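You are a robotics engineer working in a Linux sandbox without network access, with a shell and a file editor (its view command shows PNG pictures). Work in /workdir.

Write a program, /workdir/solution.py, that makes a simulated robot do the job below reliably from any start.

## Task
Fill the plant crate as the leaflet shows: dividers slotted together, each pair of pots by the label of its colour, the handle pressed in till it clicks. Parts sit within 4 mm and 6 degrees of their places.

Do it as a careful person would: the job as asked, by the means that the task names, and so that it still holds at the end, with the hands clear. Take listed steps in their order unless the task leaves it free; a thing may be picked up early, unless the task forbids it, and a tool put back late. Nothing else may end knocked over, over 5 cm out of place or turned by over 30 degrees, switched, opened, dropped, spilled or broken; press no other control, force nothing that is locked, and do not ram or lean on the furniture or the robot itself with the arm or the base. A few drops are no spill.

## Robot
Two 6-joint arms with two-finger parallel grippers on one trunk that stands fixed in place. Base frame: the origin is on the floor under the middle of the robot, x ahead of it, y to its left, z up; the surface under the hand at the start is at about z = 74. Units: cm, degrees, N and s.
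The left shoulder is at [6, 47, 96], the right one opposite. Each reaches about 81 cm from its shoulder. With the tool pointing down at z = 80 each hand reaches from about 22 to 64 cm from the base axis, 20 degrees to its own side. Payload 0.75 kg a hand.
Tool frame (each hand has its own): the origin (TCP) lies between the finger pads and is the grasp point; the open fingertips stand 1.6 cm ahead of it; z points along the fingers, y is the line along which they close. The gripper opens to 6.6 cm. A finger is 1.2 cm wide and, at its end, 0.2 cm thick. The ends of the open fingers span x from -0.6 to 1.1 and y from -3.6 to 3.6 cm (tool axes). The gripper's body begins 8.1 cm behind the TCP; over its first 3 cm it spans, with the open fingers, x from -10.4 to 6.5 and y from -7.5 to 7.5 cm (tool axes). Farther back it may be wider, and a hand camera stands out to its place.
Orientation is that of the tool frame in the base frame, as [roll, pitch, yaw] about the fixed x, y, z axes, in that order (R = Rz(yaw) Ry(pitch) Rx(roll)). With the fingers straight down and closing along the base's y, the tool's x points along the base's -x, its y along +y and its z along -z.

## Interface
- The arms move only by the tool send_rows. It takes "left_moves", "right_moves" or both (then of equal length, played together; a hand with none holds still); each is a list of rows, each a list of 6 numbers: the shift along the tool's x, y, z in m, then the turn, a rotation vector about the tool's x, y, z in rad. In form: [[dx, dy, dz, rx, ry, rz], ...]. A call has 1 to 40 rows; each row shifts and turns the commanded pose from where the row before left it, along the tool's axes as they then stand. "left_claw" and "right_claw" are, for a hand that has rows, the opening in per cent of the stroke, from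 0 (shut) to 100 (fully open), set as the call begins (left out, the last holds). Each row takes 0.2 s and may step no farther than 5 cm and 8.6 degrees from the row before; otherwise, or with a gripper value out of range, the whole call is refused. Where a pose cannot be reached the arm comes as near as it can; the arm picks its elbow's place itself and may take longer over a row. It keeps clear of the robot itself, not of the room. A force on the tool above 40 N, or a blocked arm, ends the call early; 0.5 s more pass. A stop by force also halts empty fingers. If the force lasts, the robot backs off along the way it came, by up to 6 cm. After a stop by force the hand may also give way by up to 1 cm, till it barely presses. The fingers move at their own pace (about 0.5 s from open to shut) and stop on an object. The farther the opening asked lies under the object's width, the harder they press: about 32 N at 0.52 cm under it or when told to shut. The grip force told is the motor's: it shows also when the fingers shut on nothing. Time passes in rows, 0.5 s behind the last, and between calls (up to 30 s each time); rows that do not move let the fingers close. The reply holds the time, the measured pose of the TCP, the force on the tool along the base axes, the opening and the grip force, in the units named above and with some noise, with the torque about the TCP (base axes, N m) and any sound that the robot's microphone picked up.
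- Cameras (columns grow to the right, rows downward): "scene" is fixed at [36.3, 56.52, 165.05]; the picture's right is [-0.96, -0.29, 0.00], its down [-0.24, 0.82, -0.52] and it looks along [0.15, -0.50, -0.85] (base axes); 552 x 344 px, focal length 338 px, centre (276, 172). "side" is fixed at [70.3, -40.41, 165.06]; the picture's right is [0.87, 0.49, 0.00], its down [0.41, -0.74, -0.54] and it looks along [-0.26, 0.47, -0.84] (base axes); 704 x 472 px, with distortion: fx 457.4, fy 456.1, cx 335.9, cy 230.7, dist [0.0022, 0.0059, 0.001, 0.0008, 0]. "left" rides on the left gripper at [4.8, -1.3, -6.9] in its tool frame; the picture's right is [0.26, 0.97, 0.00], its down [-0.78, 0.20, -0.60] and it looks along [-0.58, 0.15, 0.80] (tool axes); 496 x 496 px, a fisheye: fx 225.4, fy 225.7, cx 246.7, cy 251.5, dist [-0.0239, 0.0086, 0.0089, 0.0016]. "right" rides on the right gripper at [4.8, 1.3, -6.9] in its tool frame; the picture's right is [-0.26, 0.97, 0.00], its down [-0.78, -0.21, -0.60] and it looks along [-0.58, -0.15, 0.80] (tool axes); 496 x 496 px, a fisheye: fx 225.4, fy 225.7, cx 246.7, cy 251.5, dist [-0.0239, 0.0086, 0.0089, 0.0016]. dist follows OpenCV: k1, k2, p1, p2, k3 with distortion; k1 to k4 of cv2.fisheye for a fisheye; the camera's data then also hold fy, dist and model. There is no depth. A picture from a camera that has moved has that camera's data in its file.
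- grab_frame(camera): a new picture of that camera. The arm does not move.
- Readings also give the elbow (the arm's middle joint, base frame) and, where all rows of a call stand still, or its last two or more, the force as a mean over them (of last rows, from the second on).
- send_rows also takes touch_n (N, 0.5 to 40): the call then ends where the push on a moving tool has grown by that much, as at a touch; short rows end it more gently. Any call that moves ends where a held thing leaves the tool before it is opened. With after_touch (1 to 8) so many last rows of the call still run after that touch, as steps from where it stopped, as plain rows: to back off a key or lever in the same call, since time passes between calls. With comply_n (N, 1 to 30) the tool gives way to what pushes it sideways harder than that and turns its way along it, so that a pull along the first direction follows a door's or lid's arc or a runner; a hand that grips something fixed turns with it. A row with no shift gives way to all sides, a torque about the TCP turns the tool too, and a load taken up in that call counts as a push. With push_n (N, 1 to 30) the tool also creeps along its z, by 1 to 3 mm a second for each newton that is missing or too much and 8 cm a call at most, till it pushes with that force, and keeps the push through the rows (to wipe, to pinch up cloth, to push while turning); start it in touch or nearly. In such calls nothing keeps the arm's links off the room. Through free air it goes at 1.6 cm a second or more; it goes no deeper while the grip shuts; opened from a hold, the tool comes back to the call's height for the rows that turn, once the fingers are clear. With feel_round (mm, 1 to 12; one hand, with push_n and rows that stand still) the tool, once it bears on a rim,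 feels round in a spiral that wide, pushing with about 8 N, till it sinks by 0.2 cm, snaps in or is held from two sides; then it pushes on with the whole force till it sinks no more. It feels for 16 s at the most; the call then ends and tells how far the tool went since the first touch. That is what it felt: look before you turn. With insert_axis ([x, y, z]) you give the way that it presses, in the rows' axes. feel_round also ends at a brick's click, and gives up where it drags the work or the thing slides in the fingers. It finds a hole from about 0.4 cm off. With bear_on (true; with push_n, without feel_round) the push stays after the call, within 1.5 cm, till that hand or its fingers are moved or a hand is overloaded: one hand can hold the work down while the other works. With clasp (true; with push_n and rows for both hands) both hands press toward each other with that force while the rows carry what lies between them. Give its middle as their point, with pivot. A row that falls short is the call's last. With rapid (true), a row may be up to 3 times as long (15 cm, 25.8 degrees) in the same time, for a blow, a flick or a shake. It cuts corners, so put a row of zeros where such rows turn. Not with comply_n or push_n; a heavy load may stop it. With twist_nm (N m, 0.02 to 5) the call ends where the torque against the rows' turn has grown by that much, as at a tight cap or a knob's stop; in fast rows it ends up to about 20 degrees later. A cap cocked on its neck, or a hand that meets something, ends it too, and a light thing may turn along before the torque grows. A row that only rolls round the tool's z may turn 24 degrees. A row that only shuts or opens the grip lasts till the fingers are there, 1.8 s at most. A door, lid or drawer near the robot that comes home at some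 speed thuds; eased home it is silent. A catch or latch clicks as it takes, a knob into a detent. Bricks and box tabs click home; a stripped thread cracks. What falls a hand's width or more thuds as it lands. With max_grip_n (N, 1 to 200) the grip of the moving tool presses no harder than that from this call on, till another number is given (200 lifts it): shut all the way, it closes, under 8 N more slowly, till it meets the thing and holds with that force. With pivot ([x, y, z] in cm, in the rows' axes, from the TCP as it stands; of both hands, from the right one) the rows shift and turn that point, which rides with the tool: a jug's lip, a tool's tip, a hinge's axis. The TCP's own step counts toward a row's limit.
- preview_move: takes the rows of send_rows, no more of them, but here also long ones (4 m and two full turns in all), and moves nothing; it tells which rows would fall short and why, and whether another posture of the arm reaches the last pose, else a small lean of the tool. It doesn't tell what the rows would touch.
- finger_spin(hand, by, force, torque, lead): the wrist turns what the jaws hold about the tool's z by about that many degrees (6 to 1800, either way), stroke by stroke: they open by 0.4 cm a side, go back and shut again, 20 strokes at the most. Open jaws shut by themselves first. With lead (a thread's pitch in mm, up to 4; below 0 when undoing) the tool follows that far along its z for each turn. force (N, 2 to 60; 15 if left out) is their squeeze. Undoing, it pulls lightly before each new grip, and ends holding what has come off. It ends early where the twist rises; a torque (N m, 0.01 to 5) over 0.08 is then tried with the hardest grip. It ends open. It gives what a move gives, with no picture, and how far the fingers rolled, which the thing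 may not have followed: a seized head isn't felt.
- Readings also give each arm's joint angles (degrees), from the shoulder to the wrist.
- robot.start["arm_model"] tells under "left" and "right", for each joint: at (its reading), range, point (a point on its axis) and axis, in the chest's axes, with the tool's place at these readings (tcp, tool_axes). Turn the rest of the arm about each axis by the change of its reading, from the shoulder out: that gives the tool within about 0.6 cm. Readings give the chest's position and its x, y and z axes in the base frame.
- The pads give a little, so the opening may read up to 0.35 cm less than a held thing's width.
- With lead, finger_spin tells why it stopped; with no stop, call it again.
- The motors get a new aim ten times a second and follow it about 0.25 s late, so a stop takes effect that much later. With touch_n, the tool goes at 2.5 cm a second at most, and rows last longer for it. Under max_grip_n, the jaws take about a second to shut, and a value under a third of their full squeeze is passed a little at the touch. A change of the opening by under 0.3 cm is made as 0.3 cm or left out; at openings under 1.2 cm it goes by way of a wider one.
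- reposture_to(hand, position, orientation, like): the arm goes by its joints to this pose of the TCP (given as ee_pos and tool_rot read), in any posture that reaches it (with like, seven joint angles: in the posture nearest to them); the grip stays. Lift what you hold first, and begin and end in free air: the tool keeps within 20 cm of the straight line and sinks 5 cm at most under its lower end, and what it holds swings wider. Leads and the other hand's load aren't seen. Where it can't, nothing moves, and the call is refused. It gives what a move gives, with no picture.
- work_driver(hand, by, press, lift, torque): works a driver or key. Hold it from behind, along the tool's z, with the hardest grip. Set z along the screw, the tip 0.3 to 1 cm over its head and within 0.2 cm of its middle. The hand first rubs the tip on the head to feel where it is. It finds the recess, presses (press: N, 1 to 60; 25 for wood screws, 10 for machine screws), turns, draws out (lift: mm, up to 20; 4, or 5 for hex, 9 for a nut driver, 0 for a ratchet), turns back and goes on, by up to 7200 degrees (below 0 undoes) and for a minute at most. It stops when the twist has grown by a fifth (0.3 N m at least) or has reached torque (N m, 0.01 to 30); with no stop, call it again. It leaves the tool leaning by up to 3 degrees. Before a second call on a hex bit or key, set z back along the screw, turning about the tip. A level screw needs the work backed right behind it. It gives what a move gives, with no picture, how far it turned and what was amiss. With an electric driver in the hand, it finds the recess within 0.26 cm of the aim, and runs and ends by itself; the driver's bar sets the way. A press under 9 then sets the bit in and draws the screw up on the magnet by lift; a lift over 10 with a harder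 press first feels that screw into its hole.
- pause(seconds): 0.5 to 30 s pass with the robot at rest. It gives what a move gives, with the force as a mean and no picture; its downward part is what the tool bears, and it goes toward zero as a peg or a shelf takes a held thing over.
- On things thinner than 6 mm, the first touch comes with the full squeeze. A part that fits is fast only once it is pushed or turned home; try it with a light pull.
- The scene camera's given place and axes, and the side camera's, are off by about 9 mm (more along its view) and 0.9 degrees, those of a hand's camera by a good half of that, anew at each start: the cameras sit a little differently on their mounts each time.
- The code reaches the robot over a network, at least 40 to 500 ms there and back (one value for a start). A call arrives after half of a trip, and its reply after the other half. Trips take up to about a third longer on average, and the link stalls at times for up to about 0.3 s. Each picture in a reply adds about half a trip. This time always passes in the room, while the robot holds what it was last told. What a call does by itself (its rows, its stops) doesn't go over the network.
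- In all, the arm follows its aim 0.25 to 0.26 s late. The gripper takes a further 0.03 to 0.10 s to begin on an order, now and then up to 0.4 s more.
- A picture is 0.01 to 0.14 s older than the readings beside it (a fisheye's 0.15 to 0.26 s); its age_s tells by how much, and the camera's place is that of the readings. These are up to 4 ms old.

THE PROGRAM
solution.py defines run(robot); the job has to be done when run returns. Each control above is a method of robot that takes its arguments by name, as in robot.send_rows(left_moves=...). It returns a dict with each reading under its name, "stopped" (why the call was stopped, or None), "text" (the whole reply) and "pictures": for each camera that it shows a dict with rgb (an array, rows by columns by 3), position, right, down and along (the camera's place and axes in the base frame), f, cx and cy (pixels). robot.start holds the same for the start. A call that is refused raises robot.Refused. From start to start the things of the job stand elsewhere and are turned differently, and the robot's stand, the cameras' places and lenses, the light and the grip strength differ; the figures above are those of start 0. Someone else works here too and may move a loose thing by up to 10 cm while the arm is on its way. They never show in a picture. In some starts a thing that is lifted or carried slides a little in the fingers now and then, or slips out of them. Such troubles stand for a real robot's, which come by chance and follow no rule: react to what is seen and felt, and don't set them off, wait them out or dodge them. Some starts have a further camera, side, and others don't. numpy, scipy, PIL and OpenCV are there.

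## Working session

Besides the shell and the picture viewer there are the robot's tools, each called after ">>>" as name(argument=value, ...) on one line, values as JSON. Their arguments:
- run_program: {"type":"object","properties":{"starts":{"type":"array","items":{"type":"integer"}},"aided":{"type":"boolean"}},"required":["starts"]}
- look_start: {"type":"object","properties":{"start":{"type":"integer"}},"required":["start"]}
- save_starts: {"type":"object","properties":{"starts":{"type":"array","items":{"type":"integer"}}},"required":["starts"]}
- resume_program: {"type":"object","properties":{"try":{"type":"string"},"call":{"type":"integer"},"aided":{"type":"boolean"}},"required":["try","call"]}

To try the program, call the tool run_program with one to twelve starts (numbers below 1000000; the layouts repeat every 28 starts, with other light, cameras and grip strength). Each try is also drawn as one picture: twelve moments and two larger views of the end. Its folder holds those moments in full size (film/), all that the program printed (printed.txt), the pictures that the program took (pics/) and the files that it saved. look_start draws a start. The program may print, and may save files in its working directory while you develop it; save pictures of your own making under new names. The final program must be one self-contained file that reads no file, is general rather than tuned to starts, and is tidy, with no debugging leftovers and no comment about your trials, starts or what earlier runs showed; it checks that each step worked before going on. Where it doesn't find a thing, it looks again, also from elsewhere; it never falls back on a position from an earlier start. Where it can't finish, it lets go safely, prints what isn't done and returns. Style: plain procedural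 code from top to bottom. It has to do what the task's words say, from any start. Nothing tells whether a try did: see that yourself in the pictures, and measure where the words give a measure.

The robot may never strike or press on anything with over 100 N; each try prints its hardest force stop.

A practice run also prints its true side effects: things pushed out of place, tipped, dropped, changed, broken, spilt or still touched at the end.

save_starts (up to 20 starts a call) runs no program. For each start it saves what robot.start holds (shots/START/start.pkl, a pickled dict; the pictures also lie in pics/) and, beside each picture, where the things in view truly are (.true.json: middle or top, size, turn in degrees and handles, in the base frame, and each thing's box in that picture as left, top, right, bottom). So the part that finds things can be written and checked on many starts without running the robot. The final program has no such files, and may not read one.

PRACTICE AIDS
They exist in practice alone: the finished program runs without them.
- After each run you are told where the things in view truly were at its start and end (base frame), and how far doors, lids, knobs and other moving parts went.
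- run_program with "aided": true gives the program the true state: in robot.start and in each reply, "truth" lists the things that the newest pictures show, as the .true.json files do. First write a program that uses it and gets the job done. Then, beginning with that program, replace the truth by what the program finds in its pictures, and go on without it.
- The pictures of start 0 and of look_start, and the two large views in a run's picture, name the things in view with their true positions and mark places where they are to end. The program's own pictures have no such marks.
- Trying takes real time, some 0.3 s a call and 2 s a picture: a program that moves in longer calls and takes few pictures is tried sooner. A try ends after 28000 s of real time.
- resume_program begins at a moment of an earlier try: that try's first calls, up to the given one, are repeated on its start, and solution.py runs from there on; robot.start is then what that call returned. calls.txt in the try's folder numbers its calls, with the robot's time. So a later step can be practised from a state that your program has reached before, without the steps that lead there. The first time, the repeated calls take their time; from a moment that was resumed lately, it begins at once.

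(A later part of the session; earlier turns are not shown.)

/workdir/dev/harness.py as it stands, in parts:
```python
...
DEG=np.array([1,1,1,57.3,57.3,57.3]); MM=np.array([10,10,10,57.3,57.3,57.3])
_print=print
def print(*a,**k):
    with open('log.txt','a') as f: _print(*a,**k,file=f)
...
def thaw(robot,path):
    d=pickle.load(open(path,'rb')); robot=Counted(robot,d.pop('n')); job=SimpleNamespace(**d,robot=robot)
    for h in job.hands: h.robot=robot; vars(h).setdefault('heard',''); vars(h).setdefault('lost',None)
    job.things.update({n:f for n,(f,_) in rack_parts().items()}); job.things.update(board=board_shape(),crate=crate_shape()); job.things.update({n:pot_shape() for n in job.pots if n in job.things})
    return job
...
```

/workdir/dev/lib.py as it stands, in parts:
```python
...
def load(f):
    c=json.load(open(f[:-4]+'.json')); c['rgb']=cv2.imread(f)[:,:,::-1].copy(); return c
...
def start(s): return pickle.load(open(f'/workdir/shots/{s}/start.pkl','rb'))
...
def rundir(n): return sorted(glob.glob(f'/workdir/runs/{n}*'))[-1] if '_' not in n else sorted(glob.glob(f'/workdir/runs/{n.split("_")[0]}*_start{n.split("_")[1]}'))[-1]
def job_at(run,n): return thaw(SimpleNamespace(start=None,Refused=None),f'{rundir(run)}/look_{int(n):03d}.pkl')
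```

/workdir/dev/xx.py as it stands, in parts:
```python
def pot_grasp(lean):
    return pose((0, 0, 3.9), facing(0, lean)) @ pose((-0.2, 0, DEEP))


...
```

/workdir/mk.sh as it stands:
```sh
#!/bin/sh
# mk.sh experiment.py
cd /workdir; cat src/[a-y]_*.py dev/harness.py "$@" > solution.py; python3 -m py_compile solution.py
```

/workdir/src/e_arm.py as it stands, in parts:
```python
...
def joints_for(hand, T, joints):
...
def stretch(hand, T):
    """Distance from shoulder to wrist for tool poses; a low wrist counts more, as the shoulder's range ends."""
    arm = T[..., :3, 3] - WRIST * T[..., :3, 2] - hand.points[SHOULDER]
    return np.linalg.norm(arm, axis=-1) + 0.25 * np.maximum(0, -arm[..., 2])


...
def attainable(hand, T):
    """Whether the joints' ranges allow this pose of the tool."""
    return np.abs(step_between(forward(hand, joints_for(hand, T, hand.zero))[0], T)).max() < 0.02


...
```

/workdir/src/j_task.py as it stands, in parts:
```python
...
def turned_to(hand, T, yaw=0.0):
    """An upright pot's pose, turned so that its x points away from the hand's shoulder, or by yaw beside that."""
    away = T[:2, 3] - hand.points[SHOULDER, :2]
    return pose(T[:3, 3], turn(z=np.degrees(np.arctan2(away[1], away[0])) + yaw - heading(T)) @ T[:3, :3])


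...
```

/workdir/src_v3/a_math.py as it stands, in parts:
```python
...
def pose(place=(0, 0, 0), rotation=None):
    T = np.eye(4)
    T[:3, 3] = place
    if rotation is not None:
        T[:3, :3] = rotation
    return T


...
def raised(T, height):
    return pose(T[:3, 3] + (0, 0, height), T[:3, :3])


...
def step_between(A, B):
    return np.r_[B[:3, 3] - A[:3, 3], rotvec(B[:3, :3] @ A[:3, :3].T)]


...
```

```bash
cd /workdir; grep -vE "^  look" runs/032_start9/log.txt | cut -c1-200 | sed -n 1,200p | grep -nE "pot|TROUBLE|KEY|STOP|STEP" | tail -40; python3 - <<'E'
import pickle
s=pickle.load(open('/workdir/shots/0/start.pkl','rb'))
print(s['arm_model']['right'])
E
```

```text
66:pot 1 seated [ 0.84  1.23  0.06 -0.02 -0.01  0.22]
67:STEP 7 purple pot checkpoint 138
70:  KEY 147 right hand out of reach, approached as far as the arm can row 17 (row 17: joint 2 at its end (1 is at the shoulder); short by 1.9 cm and 2.0 degrees)
71:  KEY 149 right hand out of reach, approached as far as the arm can row 2 (row 2: joint 2 at its end (1 is at the shoulder); short by 1.1 cm and 1.0 degrees)
72:   pot over [-21.39   1.68  54.7 ]
73:  KEY 151 right hand out of reach, approached as far as the arm can row 3 (row 3: joint 2 at its end (1 is at the shoulder); short by 1.0 cm and 0.0 degrees)
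74:   pot over [-14.78   1.34  52.56]
75:  KEY 153 right hand out of reach, approached as far as the arm can row 2 (row 2: joint 2 at its end (1 is at the shoulder); short by 0.6 cm and 1.0 degrees)
76:   pot over [-10.09   1.7   51.56]
77:  KEY 155 right hand out of reach, approached as far as the arm can row 4 (row 4: the arm is stretched; short by 0.6 cm and 0.0 degrees)
78:pot 5 seated [-1.68 -1.83  0.09 -0.02  0.01 -0.38]
79:STEP 8 green pot checkpoint 158
81:TROUBLE 175 the fingers missed the pot 6
84:  KEY 192 right hand out of reach, approached as far as the arm can row 4 (row 4: the arm is stretched; short by 0.5 cm and 0.0 degrees)
85:TROUBLE 192 the fingers missed the pot 6
87:  STOP 196 stopped in row 15 (right hand): the arm was blocked; the commanded pose is now the measured one
88:  KEY 196 stops so far 1
89:  KEY 196 stopped in row 15 (right hand) the arm was blocked; the commanded pose is now the measured one
90:TROUBLE 196 the right hand has met something on its way
92:  KEY 197 right hand out of reach, approached as far as the arm can row 1 (row 1: joint 3 at its end (1 is at the shoulder); short by 1.4 cm and 1.0 degrees)
93:  KEY 197 stops so far 1
94:  KEY 199 right hand out of reach, approached as far as the arm can row 1 (row 1: joint 3 at its end (1 is at the shoulder); short by 1.2 cm and 2.0 degrees)
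95:  KEY 199 stops so far 1
96:  KEY 201 right hand out of reach, approached as far as the arm can row 1 (row 1: joint 3 at its end (1 is at the shoulder); short by 1.4 cm and 2.0 degrees)
97:  KEY 201 stops so far 1
98:  KEY 202 right hand out of reach, approached as far as the arm can row 1 (row 1: joint 3 at its end (1 is at the shoulder); short by 0.9 cm and 1.0 degrees)
99:  KEY 202 stops so far 1
101:  KEY 203 stops so far 1
102:  KEY 204 right hand out of reach, approached as far as the arm can row 2 (row 2: the arm is stretched; short by 0.8 cm and 0.0 degrees)
103:  KEY 204 stops so far 1
104:TROUBLE 204 the fingers missed the pot 6
106:  KEY 205 stops so far 1
107:  STOP 207 stopped in row 17 (right hand): the arm was blocked; the commanded pose is now the measured one
108:  KEY 207 stops so far 2
109:  KEY 207 stopped in row 17 (right hand) the arm was blocked; the commanded pose is now the measured one
110:TROUBLE 207 the right hand has met something on its way
112:Stopped, as the right hand has met something on its way. Not done: green pot, yellow pot, yellow pot, centring the pots, yellow label, green label, purple label, handle, pressing the handle home.
113:  KEY 208 stops so far 2
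114:  KEY 209 right hand out of reach, approached as far as the arm can row 1 (row 1: joint 3 at its end (1 is at the shoulder); short by 1.1 cm and 0.0 degrees)
115:  KEY 209 stops so far 2
{'at': [60.63, 17.76, 0.0, 65.69, -0.06, 97.21, 60.57], 'range': [[-175.0, 175.0], [-104.0, 70.0], [0.0, 0.0], [2.0, 178.0], [-175.0, 175.0], [-105.0, 126.0], [-175.0, 175.0]], 'point': [[6.0, -47.0, -4.81], [6.0, -47.0, 0.0], [6.0, -47.0, 0.0], [13.27, -34.08, 26.75], [23.01, -16.77, 29.03], [27.89, -8.11, 30.17], [27.84, -8.22, 19.7]], 'axis': [[0.0, 0.0, 1.0], [-0.8715, 0.4904, 0.0], [0.0, 0.0, 0.0], [-0.8715, 0.4904, 0.0], [0.4872, 0.8658, 0.114], [-0.8714, 0.4905, -0.001], [-0.0048, -0.0105, -0.9999]], 'slides': [False, False, False, False, False, False, False], 'tcp': [27.8, -8.32, 10.2], 'tool_axes': [[-1.0, -0.0002, 0.004], [-0.0002, 0.9999, -0.0105], [-0.004, -0.0105, -0.9999]]}
```

```bash
cd /workdir; grep -vE "^  look" runs/032_start9/log.txt | cut -c1-200 | sed -n '3,24p;66,92p'; ls runs/032_start9 runs/032_start9/film | grep -v look_ | head -30; sed -n '188,198p' runs/032_start9/calls.txt | cut -c1-200
```

```text
locate left 0 0.88
crate 0.82
locate right 14 0.61
label votes [[21.0, 0.0, 0.0], [0.0, 0.0, 14.0], [0.0, 19.0, 0.0]]
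STEP 0 finding the kit checkpoint 10
  pot? [ -3. -44.] 0.58 0.67 [ -3.59 -42.16   2.19] 1.0
  pot? [  6. -40.] 0.53 0.74 [  4.54 -38.21   2.2 ] 1.0
  pot? [-9. 11.] 0.48 0.84 [-8.82 10.14  2.24] 1.0
  pot? [-13. -27.] 0.47 0.86 [-13.68 -27.18   2.21] 1.0
pot 1 [ -3.59 -42.16  -0.01] 1.0 [56.  0.  0.]
pot 2 [  4.54 -38.21  -0.  ] 1.0 [68.  0.  0.]
pot 3 [-8.82 10.14  0.04] 1.0 [  0.   3. 116.]
pot 4 [-13.68 -27.19   0.01] 1.0 [ 0.  0. 52.]
  pot? [-14. -37.] 0.65 0.64 [-14.31 -36.12   2.2 ] 1.0
  pot? [ 16. -33.] 0.63 0.64 [ 13.71 -32.7    2.19] 1.0
pot 5 [-14.31 -36.11  -0.  ] 1.0 [ 0. 94.  0.]
pot 6 [ 13.72 -32.69  -0.01] 1.0 [ 0. 91.  0.]
STEP 1 finding the pots checkpoint 13
   grasp miss [ 1.31  0.48 -0.38  0.14  0.1  -0.24]
   gap 4.42
   gap 1.06
crate at [ 0.19 -0.3   0.   -0.   -0.   -0.26] 0.6 0.6416967032658125
pot 1 seated [ 0.84  1.23  0.06 -0.02 -0.01  0.22]
STEP 7 purple pot checkpoint 138
   grasp miss [1.32 0.24 0.51 0.07 0.01 0.36]
   gap 4.42
  KEY 147 right hand out of reach, approached as far as the arm can row 17 (row 17: joint 2 at its end (1 is at the shoulder); short by 1.9 cm and 2.0 degrees)
  KEY 149 right hand out of reach, approached as far as the arm can row 2 (row 2: joint 2 at its end (1 is at the shoulder); short by 1.1 cm and 1.0 degrees)
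   pot over [-21.39   1.68  54.7 ]
  KEY 151 right hand out of reach, approached as far as the arm can row 3 (row 3: joint 2 at its end (1 is at the shoulder); short by 1.0 cm and 0.0 degrees)
   pot over [-14.78   1.34  52.56]
  KEY 153 right hand out of reach, approached as far as the arm can row 2 (row 2: joint 2 at its end (1 is at the shoulder); short by 0.6 cm and 1.0 degrees)
   pot over [-10.09   1.7   51.56]
  KEY 155 right hand out of reach, approached as far as the arm can row 4 (row 4: the arm is stretched; short by 0.6 cm and 0.0 degrees)
pot 5 seated [-1.68 -1.83  0.09 -0.02  0.01 -0.38]
STEP 8 green pot checkpoint 158
   grasp miss [51.02 25.07 86.93  1.17 17.85  0.94]
TROUBLE 175 the fingers missed the pot 6
checkpoint 175
   grasp miss [53.33 24.58 89.51  2.07 17.34  0.86]
  KEY 192 right hand out of reach, approached as far as the arm can row 4 (row 4: the arm is stretched; short by 0.5 cm and 0.0 degrees)
TROUBLE 192 the fingers missed the pot 6
checkpoint 192
  STOP 196 stopped in row 15 (right hand): the arm was blocked; the commanded pose is now the measured one
  KEY 196 stops so far 1
  KEY 196 stopped in row 15 (right hand) the arm was blocked; the commanded pose is now the measured one
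TROUBLE 196 the right hand has met something on its way
checkpoint 196
  KEY 197 right hand out of reach, approached as far as the arm can row 1 (row 1: joint 3 at its end (1 is at the shoulder); short by 1.4 cm and 1.0 degrees)
runs/032_start9:
calls.txt
film
film.png
log.txt
pics
printed.txt
solution.py

runs/032_start9/film:
00_0s.png
01_29s.png
02_47s.png
03_74s.png
04_100s.png
05_131s.png
06_158s.png
07_207s.png
08_243s.png
09_300s.png
10_356s.png
11_432s.png
188 389.2 s send_rows
189 393.4 s send_rows
190 397.8 s send_rows
191 399.1 s send_rows
192 401.0 s send_rows
193 403.9 s send_rows
194 404.1 s grab_frame
195 408.2 s send_rows
196 412.6 s send_rows
197 413.9 s send_rows
198 414.1 s grab_frame
```

```bash
cd /workdir/dev; python3 - <<'E'
from lib import *
import glob
for f in sorted(glob.glob(rundir('032_9')+'/look_*.pkl')):
    n=int(f[-7:-4])
    if n<138 or n>200: continue
    j=job_at('032_9',n); h=j.hands[1]
    print(n,'read',h.read[:3,3],'cmd-read',step_between(h.read,h.command)*DEG,'joints',np.degrees(h.joints).round(),'bias',np.degrees(h.bias[:6]).round(1),'stretch',stretch(h,h.read).round(1))
E
grep -rn "out of reach" /workdir/runs/*/printed.txt | head -3 | cut -c1-400
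```

```text
138 read [33.95  7.51 84.89] cmd-read [ 0.16  0.73  2.64  2.47 -1.36  0.03] joints [63. 54. 44.  1. 71.  0.] bias [ 0.3 -0.1  0.  -0.5  0.6  0. ] stretch 58.1
140 read [ 31.35 -40.69  84.28] cmd-read [ 0.5   0.35  0.6   0.36 -1.12 -0.08] joints [ 14.   3. 133.   1.  50.  -1.] bias [ 0.4 -0.   0.1 -0.6  0.5  0.1] stretch 29.4
142 read [ 31.29 -40.63  84.27] cmd-read [ 0.47  0.23  0.5   0.38 -1.12 -0.07] joints [ 14.   3. 133.   1.  50.   0.] bias [ 0.4 -0.   0.1 -0.6  0.5  0.1] stretch 29.4
146 read [ 28.77 -41.22  79.79] cmd-read [ 0.5   0.19  0.35  0.26 -1.16 -0.09] joints [ 14.   7. 140.   1.  39.  -0.] bias [ 0.4 -0.   0.  -0.5  0.6  0.1] stretch 26.0
148 read [39.37 -0.03 86.26] cmd-read [ 0.01  0.03  0.03  0.12  0.1  -0.02] joints [ 54.  68.  14.   1. 104.   1.] bias [ 0.4 -0.  -0.  -0.6  0.7  0.3] stretch 60.6
150 read [39.63  0.29 85.91] cmd-read [-0.03 -0.03  0.03  0.09  0.12 -0.02] joints [ 54.  69.  11.   0. 104.   1.] bias [ 0.4 -0.  -0.  -0.6  0.7  0.3] stretch 60.6
152 read [39.94  0.69 85.74] cmd-read [-0.01  0.02 -0.    0.1   0.1   0.03] joints [ 54.  70.  11.   0. 103.   1.] bias [ 0.4 -0.  -0.  -0.6  0.7  0.3] stretch 60.6
154 read [40.15  1.05 85.65] cmd-read [-0.03 -0.   -0.    0.06  0.02 -0.01] joints [ 54.  70.  11.   0. 102.   1.] bias [ 0.4 -0.  -0.  -0.6  0.7  0.3] stretch 60.6
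158 read [39.49  0.32 92.8 ] cmd-read [-0.24 -0.24 -0.26  1.02 -0.59 -0.02] joints [ 55.  67.   2.   0. 111.   1.] bias [ 0.4 -0.  -0.  -0.6  0.6  0.3] stretch 60.4
160 read [ 60.58 -35.97  89.32] cmd-read [ -4.82  -1.77  -3.47   1.88 -21.95  -1.41] joints [ 10.  71.   1.   3. 117.   1.] bias [ 0.4 -0.   0.  -0.6  0.6  0.2] stretch 60.3
165 read [ 60.82 -35.51  89.09] cmd-read [ -5.34  -1.92  -3.26  -3.23 -21.17  -2.4 ] joints [  9.  72.   1.   9. 116.   1.] bias [ 0.4 -0.   0.  -0.6  0.6  0.2] stretch 60.4
175 read [ 59.84 -35.56  93.63] cmd-read [-0.28 -0.08  0.92 -2.15 -3.15 -0.11] joints [  9.  67.   2.  10. 120.   2.] bias [ 0.4 -0.   0.  -0.6  0.6  0.2] stretch 60.4
177 read [ 60.32 -35.94  91.03] cmd-read [ -4.81  -1.52  -5.27  -0.63 -21.22  -1.19] joints [ 10.  70.   2.   6. 118.   2.] bias [ 0.4 -0.   0.  -0.6  0.6  0.2] stretch 60.4
182 read [ 60.35 -34.74  90.47] cmd-read [ -4.88  -2.61  -4.92  -2.35 -20.98  -2.44] joints [ 10.  70.   2.   8. 117.   2.] bias [ 0.4 -0.   0.  -0.6  0.6  0.2] stretch 60.4
192 read [ 61.84 -35.16  91.78] cmd-read [0. 0. 0. 0. 0. 0.] joints [  9.  65.  10.  10. 110.   2.] bias [ 0.4 -0.   0.  -0.6  0.6  0.2] stretch 60.6
194 read [ 60.98 -35.01  94.22] cmd-read [ -5.49  -2.41  -8.66  -4.86 -16.73  -1.92] joints [  9.  66.   2.  10. 116.   3.] bias [ 0.4 -0.   0.  -0.6  0.6  0.2] stretch 60.4
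196 read [ 60.6  -34.3   94.09] cmd-read [0. 0. 0. 0. 0. 0.] joints [ 10.  66.   2.   9. 117.   3.] bias [ 0.4 -0.   0.  -0.6  0.6  0.2] stretch 60.4
198 read [ 60.52 -34.28  92.88] cmd-read [ 0.   -0.    0.6   0.04 -0.6   0.08] joints [ 10.  67.   2.   9. 116.   3.] bias [ 0.4 -0.   0.  -0.6  0.6  0.2] stretch 60.4
200 read [ 60.52 -34.26  93.61] cmd-read [ 0.03  0.02 -0.03 -0.02 -0.05 -0.05] joints [ 10.  66.   3.  10. 116.   3.] bias [ 0.4 -0.   0.  -0.6  0.6  0.2] stretch 60.4
/workdir/runs/017_start4/printed.txt:37:  KEY 46 left hand out of reach, approached as far as the arm can row 11 (row 11: the arm can't take that pose from this posture; short by 0.3 cm and 1.0 degrees)
/workdir/runs/017_start4/printed.txt:40:  KEY 50 left hand out of reach, approached as far as the arm can row 29 (row 29: joint 2 at its end (1 is at the shoulder); short by 0.3 cm and 1.0 degrees)
/workdir/runs/017_start4/printed.txt:41:  KEY 53 left hand out of reach, approached as far as the arm can row 1 (row 1: joint 2 at its end (1 is at the shoulder); short by 0.4 cm and 1.0 degrees)
```

```bash
cd /workdir; cat > dev/x14.py <<'E'

def preview(hand, stops):
    rows, at = [], hand.command
    for T in stops:
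        step = step_between(at, T)
        rows.append(np.r_[step[:3] @ at[:3, :3] / 100, step[3:] @ at[:3, :3]].tolist()); at = T
    return hand.robot.robot.preview_move(**{hand.name + "_moves": rows})
def run(robot):
    job=thaw(robot,'/workdir/runs/032_start9/look_138.pkl'); L,R=job.hands
    first=True
    for x,y in ((30,-40),(26,-40),(30,-30),(24,-47),(30,-50)):
        for lean in (0,15,30,45):
            for yaw in (0,90,-90,135):
                T=turned_to(R,pose((x,y,75.2)),yaw)@pot_grasp(lean)
                r=preview(R,[raised(T,10),T])
                if first: _print({k:v for k,v in r.items() if k!='pictures'}); first=False
                j=np.degrees(joints_for(R,T,R.zero)).round()
                _print(x,y,lean,yaw,round(stretch(R,T)),attainable(R,T),j,r['text'][:150].replace('\n',' | '))
E
./mk.sh dev/x14.py
```

```text
(no output)
```

>>> resume_program(try="032_start9", call=138, aided=true)

```text
start 9: the program ran to its end; ended at 286 s after 80 calls; force stops 0; side effects: none; picture: runs/034_start9/film.png
truly, at the start (base frame, cm): short divider middle [39.5, 23.3, 76.8], turned -90.0 degrees; short divider middle [43.5, 23.3, 76.8], turned -90.0 degrees; long divider middle [47.5, 23.3, 76.8], turned -90.0 degrees; potted purple pup middle [47.0, -43.0, 78.3], turned 73.0 degrees; potted purple pup middle [38.9, -46.8, 78.3], turned -147.0 degrees; purple label middle [31.5, 15.8, 79.8], turned -90.0 degrees; potted green pup middle [28.3, -41.4, 78.3], turned -117.0 degrees; potted green pup middle [56.2, -37.9, 78.3], turned -117.0 degrees; green label middle [31.5, 30.8, 79.8], turned -90.0 degrees; potted yellow pup middle [28.9, -32.2, 78.3], turned -80.0 degrees; potted yellow pup middle [33.7, 4.9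, 78.3], turned -34.0 degrees; yellow label middle [31.5, 23.3, 79.8], turned -90.0 degrees; crate handle middle [55.3, 23.3, 82.4], turned -90.0 degrees; blue potting board middle [42.5, -5.2, 76.1], turned -90.0 degrees; plant crate middle [47.0, -5.2, 77.1], turned -90.0 degrees
truly, at the end (base frame, cm): short divider middle [37.4, -2.1, 77.1], turned 0.0 degrees; short divider middle [37.5, 4.5, 77.1], turned 0.0 degrees; long divider middle [37.4, 1.2, 77.1], turned -90.0 degrees; potted purple pup middle [40.7, 7.9, 78.9], turned 122.0 degrees; potted purple pup middle [34.2, 8.0, 78.9], turned -83.0 degrees; purple label middle [31.5, 15.8, 79.8], turned -90.0 degrees; potted green pup middle [28.3, -41.4, 78.3], turned -117.0 degrees; potted green pup middle [56.2, -37.9, 78.3], turned -117.0 degrees; green label middle [31.5, 30.8, 79.8], turned -90.0 degrees; potted yellow pup middle [28.9, -32.2, 78.3], turned -80.0 degrees; potted yellow pup middle [30.7, -18.4, 78.3], turned -47.0 degrees; yellow label middle [31.5, 23.3, 79.8], turned -90.0 degrees; crate handle middle [55.3, 23.3, 82.4], turned -90.0 degrees; plant crate middle [37.4, 1.2, 77.1], turned -90.0 degrees; blue potting board middle [42.5, -5.2, 76.1], turned -90.0 degrees
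short: row 2 (row 2: the arm would meet the robot's body; short by 1.8 cm and 0.0 degrees; no clear posture reaches the last pos
24 -47 30 -90 21 True [ 30.   7. 151. -38.  44. 153.] right hand would fall short: row 2 (row 2: the arm would meet the robot's body; short by 1.4 cm and 0.0 degrees; no clear posture reaches the last pos
24 -47 30 135 26 True [ -16.   13.  140.   17.   55. -164.] every row is in reach
24 -47 45 0 5 False [   1.   29.  178. -175.   77.  175.] right hand would fall short: row 1, 2 (row 1: the arm would meet the robot's body; short by 4.1 cm and 5.0 degrees; no clear posture reaches the last 
24 -47 45 90 24 True [ -39.   18.  146.   41.   56. -165.] right hand would fall short: row 2 (row 2: the arm would meet the robot's body; short by 1.7 cm and 0.0 degrees; no clear posture reaches the last pos
24 -47 45 -90 24 True [ 39.  18. 146. -41.  56. 165.] right hand would fall short: row 2 (row 2: the arm would meet the robot's body; short by 1.6 cm and 0.0 degrees; no clear posture reaches the last pos
24 -47 45 135 31 True [ -20.   24.  132.   19.   68. -169.] every row is in reach
30 -50 0 0 25 True [ -7.   5. 143.  -0.  32.  -0.] every row is in reach
30 -50 0 90 25 True [ -7.   5. 144.  -0.  32. -89.] every row is in reach
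30 -50 0 -90 25 True [ -8.   5. 144.   0.  32.  89.] every row is in reach
30 -50 0 135 24 True [  -7.    5.  144.   -0.   32. -135.] every row is in reach
30 -50 15 0 19 True [ -7.  -1. 154.  -0.  12.  -0.] every row is in reach
30 -50 15 90 25 True [ -19.    7.  143.   25.   36. -123.] every row is in reach
30 -50 15 -90 25 True [  5.   7. 143. -25.  36. 123.] every row is in reach
30 -50 15 135 28 True [ -15.   11.  136.   13.   46. -152.] every row is in reach
30 -50 30 0 14 True [ -7.  -0. 164.  -0. -14.  -0.] every row is in reach
30 -50 30 90 26 True [ -30.   13.  140.   39.   47. -145.] every row is in reach
30 -50 30 -90 26 True [ 16.  13. 140. -39.  47. 145.] every row is in reach
30 -50 30 135 32 True [ -20.   20.  127.   18.   61. -160.] every row is in reach
30 -50 45 0 10 False [  -7.   13.  173. -175.   51.  175.] right hand would fall short: row 1, 2 (row 1: the arm can't take that pose from this posture; short by 0.6 cm and 1.0 degrees; another posture of the 
30 -50 45 90 29 True [ -38.   22.  136.   45.   59. -157.] every row is in reach
30 -50 45 -90 29 True [ 24.  22. 136. -45.  59. 157.] every row is in reach
30 -50 45 135 37 True [ -24.   29.  118.   20.   75. -165.] every row is in reach
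```

```bash
cd /workdir; head -1 runs/034_start9/printed.txt | cut -c1-600; cut -c1-128 runs/034_start9/printed.txt | sed -n 2,66p | sed 's/right hand would fall short//'; ls runs/034_start9/calls.txt; sed -n '138,141p' runs/034_start9/calls.txt
```

```text
{'stopped': None, 'text': 'every row is in reach', 'every row is in reach': '', 'truth': [{'name': 'short divider', 'centre': [37.4, -2.1, 77.1], 'size': [13.4, 0.4, 2.6], 'yaw': 0.0, 'tilt': 0, 'foot_top_z': [75.8, 78.4]}, {'name': 'short divider', 'centre': [37.5, 4.5, 77.1], 'size': [13.4, 0.4, 2.6], 'yaw': 0.0, 'tilt': 0, 'foot_top_z': [75.8, 78.4]}, {'name': 'long divider', 'centre': [37.4, 1.2, 77.1], 'size': [20.0, 0.4, 2.6], 'yaw': -90.0, 'tilt': 0, 'foot_top_z': [75.8, 78.4]}, {'name': 'potted purple pup', 'centre': [40.7, 7.9, 78.9], 'size': [4.5, 4.5, 6.1], 'yaw': 122.0, 'tilt': 0, 
30 -40 0 0 25 True [ 16.   6. 141.  -0.  32.  -0.] every row is in reach
30 -40 0 90 25 True [ 17.   6. 142.  -0.  32. -89.] every row is in reach
30 -40 0 -90 25 True [ 16.   6. 142.   0.  32.  89.] every row is in reach
30 -40 0 135 25 True [  17.    6.  142.   -0.   32. -135.] every row is in reach
30 -40 15 0 20 True [ 16.   1. 153.  -0.  12.  -0.] every row is in reach
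30 -40 15 90 26 True [   5.    8.  141.   25.   37. -123.] every row is in reach
30 -40 15 -90 26 True [ 28.   8. 141. -25.  37. 122.] every row is in reach
30 -40 15 135 29 True [   9.   12.  134.   13.   47. -152.] every row is in reach
30 -40 30 0 15 True [ 16.   1. 163.  -0. -13.  -0.] every row is in reach
30 -40 30 90 27 True [  -6.   14.  138.   39.   47. -144.] every row is in reach
30 -40 30 -90 27 True [ 38.  14. 138. -39.  47. 144.] every row is in reach
30 -40 30 135 33 True [   4.   21.  125.   18.   61. -160.] every row is in reach
30 -40 45 0 11 False [  16.   13.  171. -175.   49.  175.] : row 1, 2 (row 1: the arm can't take that
30 -40 45 90 30 True [ -14.   22.  134.   45.   59. -156.] every row is in reach
30 -40 45 -90 30 True [ 46.  22. 134. -45.  59. 156.] every row is in reach
30 -40 45 135 37 True [  -0.   30.  116.   21.   76. -164.] every row is in reach
26 -40 0 0 22 True [ 19.   1. 149.  -0.  30.  -0.] every row is in reach
26 -40 0 90 22 True [ 20.   1. 150.  -0.  30. -89.] every row is in reach
26 -40 0 -90 22 True [ 19.   1. 150.   0.  30.  89.] every row is in reach
26 -40 0 135 21 True [  20.    1.  150.   -0.   30. -135.] every row is in reach
26 -40 15 0 16 True [ 19.  -5. 160.  -0.  10.  -0.] every row is in reach
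26 -40 15 90 22 True [   6.    3.  149.   26.   35. -126.] every row is in reach
26 -40 15 -90 22 True [ 33.   3. 149. -26.  35. 126.] every row is in reach
26 -40 15 135 25 True [  11.    7.  142.   13.   44. -154.] every row is in reach
26 -40 30 0 11 True [ 19.  -4. 170.  -0. -16.  -0.] : row 2 (row 2: the arm would meet the robot's bo
26 -40 30 90 24 True [  -6.   10.  145.   39.   46. -149.] every row is in reach
26 -40 30 -90 24 True [ 45.  10. 146. -39.  46. 149.] every row is in reach
26 -40 30 135 29 True [   5.   16.  133.   18.   58. -162.] every row is in reach
26 -40 45 0 7 False [  19.   17.  178. -175.   60.  175.] : row 2 (row 2: the arm would meet the robo
26 -40 45 90 26 True [ -15.   20.  141.   44.   58. -161.] every row is in reach
26 -40 45 -90 26 True [ 54.  20. 141. -44.  58. 161.] every row is in reach
26 -40 45 135 34 True [   1.   26.  125.   20.   71. -167.] every row is in reach
30 -30 0 0 30 True [ 35.  12. 132.  -0.  36.  -0.] every row is in reach
30 -30 0 90 30 True [ 36.  12. 133.  -0.  36. -90.] every row is in reach
30 -30 0 -90 30 True [ 35.  12. 133.   0.  36.  90.] every row is in reach
30 -30 0 135 30 True [  36.   11.  133.   -0.   36. -135.] every row is in reach
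30 -30 15 0 24 True [ 35.   6. 144.  -0.  15.  -0.] every row is in reach
30 -30 15 90 30 True [  25.   13.  132.   23.   40. -119.] every row is in reach
30 -30 15 -90 30 True [ 45.  13. 132. -23.  40. 119.] every row is in reach
30 -30 15 135 33 True [  29.   18.  124.   12.   51. -150.] every row is in reach
30 -30 30 0 19 True [ 35.   5. 154.  -0. -10.  -0.] every row is in reach
30 -30 30 90 31 True [  16.   18.  129.   38.   50. -139.] every row is in reach
30 -30 30 -90 31 True [ 54.  18. 129. -38.  50. 139.] every row is in reach
30 -30 30 135 37 True [  24.   26.  115.   18.   66. -157.] every row is in reach
30 -30 45 0 15 True [ 35.  13. 163.  -0. -41.  -0.] : row 1, 2 (row 1: the arm can't take that pose f
30 -30 45 90 33 True [   9.   26.  126.   46.   62. -151.] every row is in reach
30 -30 45 -90 33 True [ 62.  26. 126. -46.  62. 151.] every row is in reach
30 -30 45 135 42 True [  21.   35.  106.   21.   81. -161.] every row is in reach
24 -47 0 0 19 True [ -0.  -4. 155.  -0.  28.  -0.] every row is in reach
24 -47 0 90 18 True [  1.  -4. 156.  -0.  28. -89.] : row 2 (row 2: the arm would meet the robot's bo
24 -47 0 -90 18 True [ -1.  -4. 156.   0.  28.  89.] : row 2 (row 2: the arm would meet the robot's b
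24 -47 0 135 18 True [   0.   -4.  156.   -0.   28. -134.] every row is in reach
24 -47 15 0 13 True [ -0. -10. 166.  -0.   9.  -0.] : row 2 (row 2: the arm would meet the robot's bo
24 -47 15 90 19 True [ -16.   -1.  155.   27.   33. -129.] : row 2 (row 2: the arm would meet the rob
24 -47 15 -90 19 True [ 16.  -1. 155. -27.  33. 129.] : row 2 (row 2: the arm would meet the robot's 
24 -47 15 135 22 True [ -10.    3.  148.   13.   41. -155.] every row is in reach
24 -47 30 0 8 True [ -0.  -8. 176.  -0. -18.  -0.] : row 2 (row 2: the arm would meet the robot's bod
24 -47 30 90 21 True [ -30.    7.  151.   38.   44. -153.] : row 2 (row 2: the arm would meet the rob
24 -47 30 -90 21 True [ 30.   7. 151. -38.  44. 153.] : row 2 (row 2: the arm would meet the robot's 
24 -47 30 135 26 True [ -16.   13.  140.   17.   55. -164.] every row is in reach
24 -47 45 0 5 False [   1.   29.  178. -175.   77.  175.] : row 1, 2 (row 1: the arm would meet the r
24 -47 45 90 24 True [ -39.   18.  146.   41.   56. -165.] : row 2 (row 2: the arm would meet the rob
24 -47 45 -90 24 True [ 39.  18. 146. -41.  56. 165.] : row 2 (row 2: the arm would meet the robot's 
24 -47 45 135 31 True [ -20.   24.  132.   19.   68. -169.] every row is in reach
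30 -50 0 0 25 True [ -7.   5. 143.  -0.  32.  -0.] every row is in reach
runs/034_start9/calls.txt
138 263.5 s grab_frame
139 263.9 s preview_move
140 264.2 s preview_move
141 264.5 s preview_move
```

```bash
cd /workdir; for r in 031_start4 031_start7 032_start4 032_start6 032_start16; do echo == $r; grep -n -B4 -A14 "left the tool" runs/$r/log.txt | grep -v KEY | cut -c1-170 | head -24; done; grep -l "slipped" runs/0*/log.txt runs/0*/printed.txt
```

```text
== 031_start4
== 031_start7
== 032_start4
111-  look 131 r:board 28/28 r:pot 72/79
112-   grasp miss [-0.62  0.32  1.   -0.19  0.42  0.27]
113-   gap 4.45
114-  look 134 r:board 21/21 r:pot 55/75
115:  STOP 135 stopped in row 7 (right hand): the held thing left the tool; the commanded pose is now the measured one
117-TROUBLE 135 the pot 5 slipped out of the fingers
118-checkpoint 135
119-  pot? [ 16. -32.] 0.77 0.35 [ 15.66 -31.18   0.89] 0.18
120-  pot? [ 13. -32.] 0.52 0.74 [ 14.2  -31.97   2.13] 1.0
121-pot 5 [ 14.2  -31.97  -0.07] 1.0 [94.  0.  0.]
122-  look 137 r:board 30/30 r:pot 5/81
123-TROUBLE 137 the pot 5 is not where it was
124-checkpoint 137
125-  look 139 r:board 109/112 r:crate 57/58
126-  look 141 r:board 45/46
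127-  look 143 r:board 119/125 r:crate 233/242
128-  look 146 l:board 207/270 l:crate 297/302
129-  look 149 r:board 101/109 r:crate 143/155
130-  look 152 l:board 269/351 l:crate 91/92
== 032_start6
119-  look 158 r:board 55/57 r:crate 41/41 r:pot 72/81
120-   grasp miss [ 0.4   1.75  2.25  0.18 -0.39  0.16]
121-   gap 4.44
122-  look 161 r:board 37/38 r:crate 8/8 r:pot 54/74
123:  STOP 162 stopped in row 6 (right hand): the held thing left the tool; the commanded pose is now the measured one
125-TROUBLE 162 the pot 3 slipped out of the fingers
126-checkpoint 162
127-  pot? [ -9. -24.] 0.56 0.68 [ -8.87 -24.6    2.21] 1.0
128-pot 3 [ -8.87 -24.6    0.01] 1.0 [ 0.  0. 73.]
129-  look 164 r:board 56/58 r:crate 65/65 r:pot 3/81
130-TROUBLE 164 the pot 3 is not where it was
131-checkpoint 164
132-  pot? [ -8. -28.] 0.6 0.64 [ -7.1  -27.51   2.06] 0.18
133-pot 3 [ -8.2  -25.65   1.66] 0.18 [ 0.  0. 49.]
134-  look 166 r:board 29/32 r:pot 54/79
135-   grasp miss [ 0.9   0.95  1.69  0.32 -0.19  0.03]
136-   gap 4.44
137-  look 172 r:board 14/19 r:pot 35/64
138-  look 174 r:board 27/31 r:pot 34/64
== 032_start16
91-  look 123 r:board 26/26 r:crate 88/96 r:pot 72/81
92-   grasp miss [ 1.88  0.75  1.85  0.18 -0.21 -0.02]
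93-   gap 4.43
94-  look 128 r:board 16/16 r:crate 30/30 r:pot 55/72
95:  STOP 129 stopped in row 6 (right hand): the held thing left the tool; the commanded pose is now the measured one
97-TROUBLE 129 the right hand has met something on its way
98-checkpoint 129
99-TROUBLE 130 the pot 3 slipped out of the fingers
100-checkpoint 130
101-  pot? [  2. -25.] 0.71 0.79 [  1.16 -25.42   2.18] 1.0
102-pot 3 [  1.16 -25.42  -0.02] 1.0 [76.  0.  0.]
103-  look 132 r:board 28/28 r:crate 125/136 r:pot 71/81
104-   grasp miss [ 2.47  1.56  9.16  0.69 -0.59  0.03]
105-TROUBLE 138 the fingers missed the pot 3
106-checkpoint 138
107-  look 140 r:board 28/28 r:crate 111/119 r:pot 72/81
108-   grasp miss [ 0.86  0.73  5.41  0.26 -0.39  0.08]
109-   gap 4.43
110-  look 146 r:board 17/17 r:crate 36/36 r:pot 52/72
runs/032_start16/log.txt
runs/032_start4/log.txt
runs/032_start6/log.txt
runs/032_start8/log.txt
runs/033_start4/log.txt
```

View /workdir/runs/032_start6/film.png

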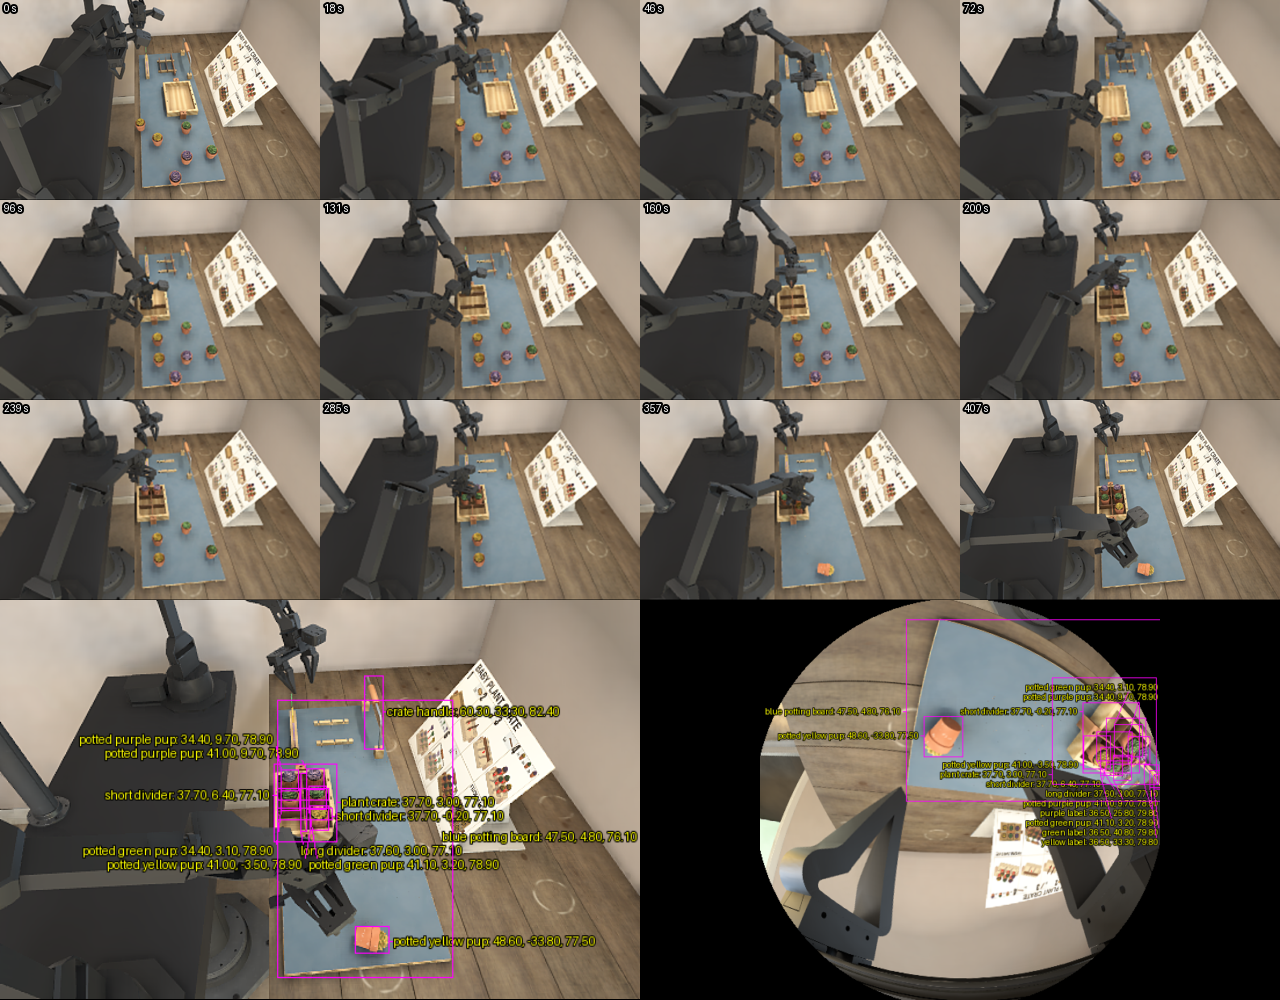

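```bash
cd /workdir; grep -E "not where|CRATE|has been moved" runs/02[4-9]*/log.txt runs/03*/log.txt | cut -c1-150 | head -30; grep -il "someone\|moved by\|was moved" runs/*/printed.txt | head; cp -r src src_v4
```

```text
runs/028_start12/log.txt:TROUBLE 140 the pot 4 is not where it was
runs/028_start26/log.txt:TROUBLE 103 the pot 5 is not where it was
runs/028_start26/log.txt:   CRATE? 36 320 [ 0.64 -0.72  0.    0.   -0.   -2.68]
runs/028_start26/log.txt:   CRATE? 40 392 [-0.57  0.27 -0.   -0.    0.    1.38]
runs/028_start26/log.txt:   CRATE? 61 386 [-0.33 -1.4  -0.   -0.    0.    0.89]
runs/028_start26/log.txt:   CRATE? 49 388 [ 0.08  0.02  0.   -0.    0.    0.21]
runs/028_start26/log.txt:   CRATE? 79 399 [-0.06 -0.3   0.    0.    0.   -0.28]
runs/028_start26/log.txt:   CRATE? 71 409 [-0.16 -0.22  0.   -0.   -0.    0.34]
runs/028_start26/log.txt:   CRATE? 89 412 [-0.    0.03  0.    0.   -0.    0.25]
runs/028_start26/log.txt:   CRATE? 95 410 [ 0.1  -0.03  0.    0.   -0.   -0.49]
runs/028_start26/log.txt:   CRATE? 98 421 [-0.14  0.07 -0.    0.   -0.   -0.09]
runs/028_start26/log.txt:   CRATE? 90 412 [-0.27  0.12  0.   -0.    0.    0.3 ]
runs/028_start26/log.txt:   CRATE? 92 415 [ 0.16  0.19  0.   -0.    0.    0.05]
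runs/028_start26/log.txt:   CRATE? 101 428 [ 0.26  0.05  0.   -0.    0.   -0.03]
runs/028_start26/log.txt:   CRATE? 105 443 [ 0.17  0.12  0.   -0.    0.   -0.55]
runs/028_start26/log.txt:   CRATE? 103 452 [ 0.21 -0.01  0.   -0.    0.    0.12]
runs/028_start26/log.txt:   CRATE? 108 435 [ 0.35  0.07  0.   -0.    0.   -0.38]
runs/028_start26/log.txt:   CRATE? 96 422 [ 0.08 -0.03  0.   -0.    0.   -0.23]
runs/028_start26/log.txt:   CRATE? 97 429 [-0.06 -0.26  0.   -0.    0.    0.5 ]
runs/028_start26/log.txt:   CRATE? 99 393 [-0.28  0.19  0.   -0.    0.    0.14]
runs/028_start26/log.txt:   CRATE? 92 383 [ 0.06 -0.3   0.   -0.    0.    0.4 ]
runs/028_start26/log.txt:   CRATE? 99 392 [ 0.19 -0.03  0.   -0.    0.   -0.08]
runs/028_start26/log.txt:   CRATE? 88 409 [ 0.11 -0.15  0.   -0.    0.    0.41]
runs/028_start26/log.txt:   CRATE? 99 405 [ 0.17  0.03  0.   -0.    0.    0.3 ]
runs/028_start26/log.txt:   CRATE? 84 427 [ 0.04 -0.03  0.   -0.    0.    0.13]
runs/028_start26/log.txt:   CRATE? 85 404 [-1.47  0.1  -0.   -0.   -0.   -0.72]
runs/028_start26/log.txt:   CRATE? 89 440 [ 0.1   0.    0.    0.    0.   -0.21]
runs/028_start26/log.txt:   CRATE? 104 449 [ 0.07 -0.08 -0.    0.    0.    0.1 ]
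runs/028_start26/log.txt:   CRATE? 105 455 [ 0.01 -0.07 -0.    0.    0.    0.05]
runs/028_start26/log.txt:   CRATE? 102 451 [ 0.12  0.16  0.   -0.    0.    0.11]
```

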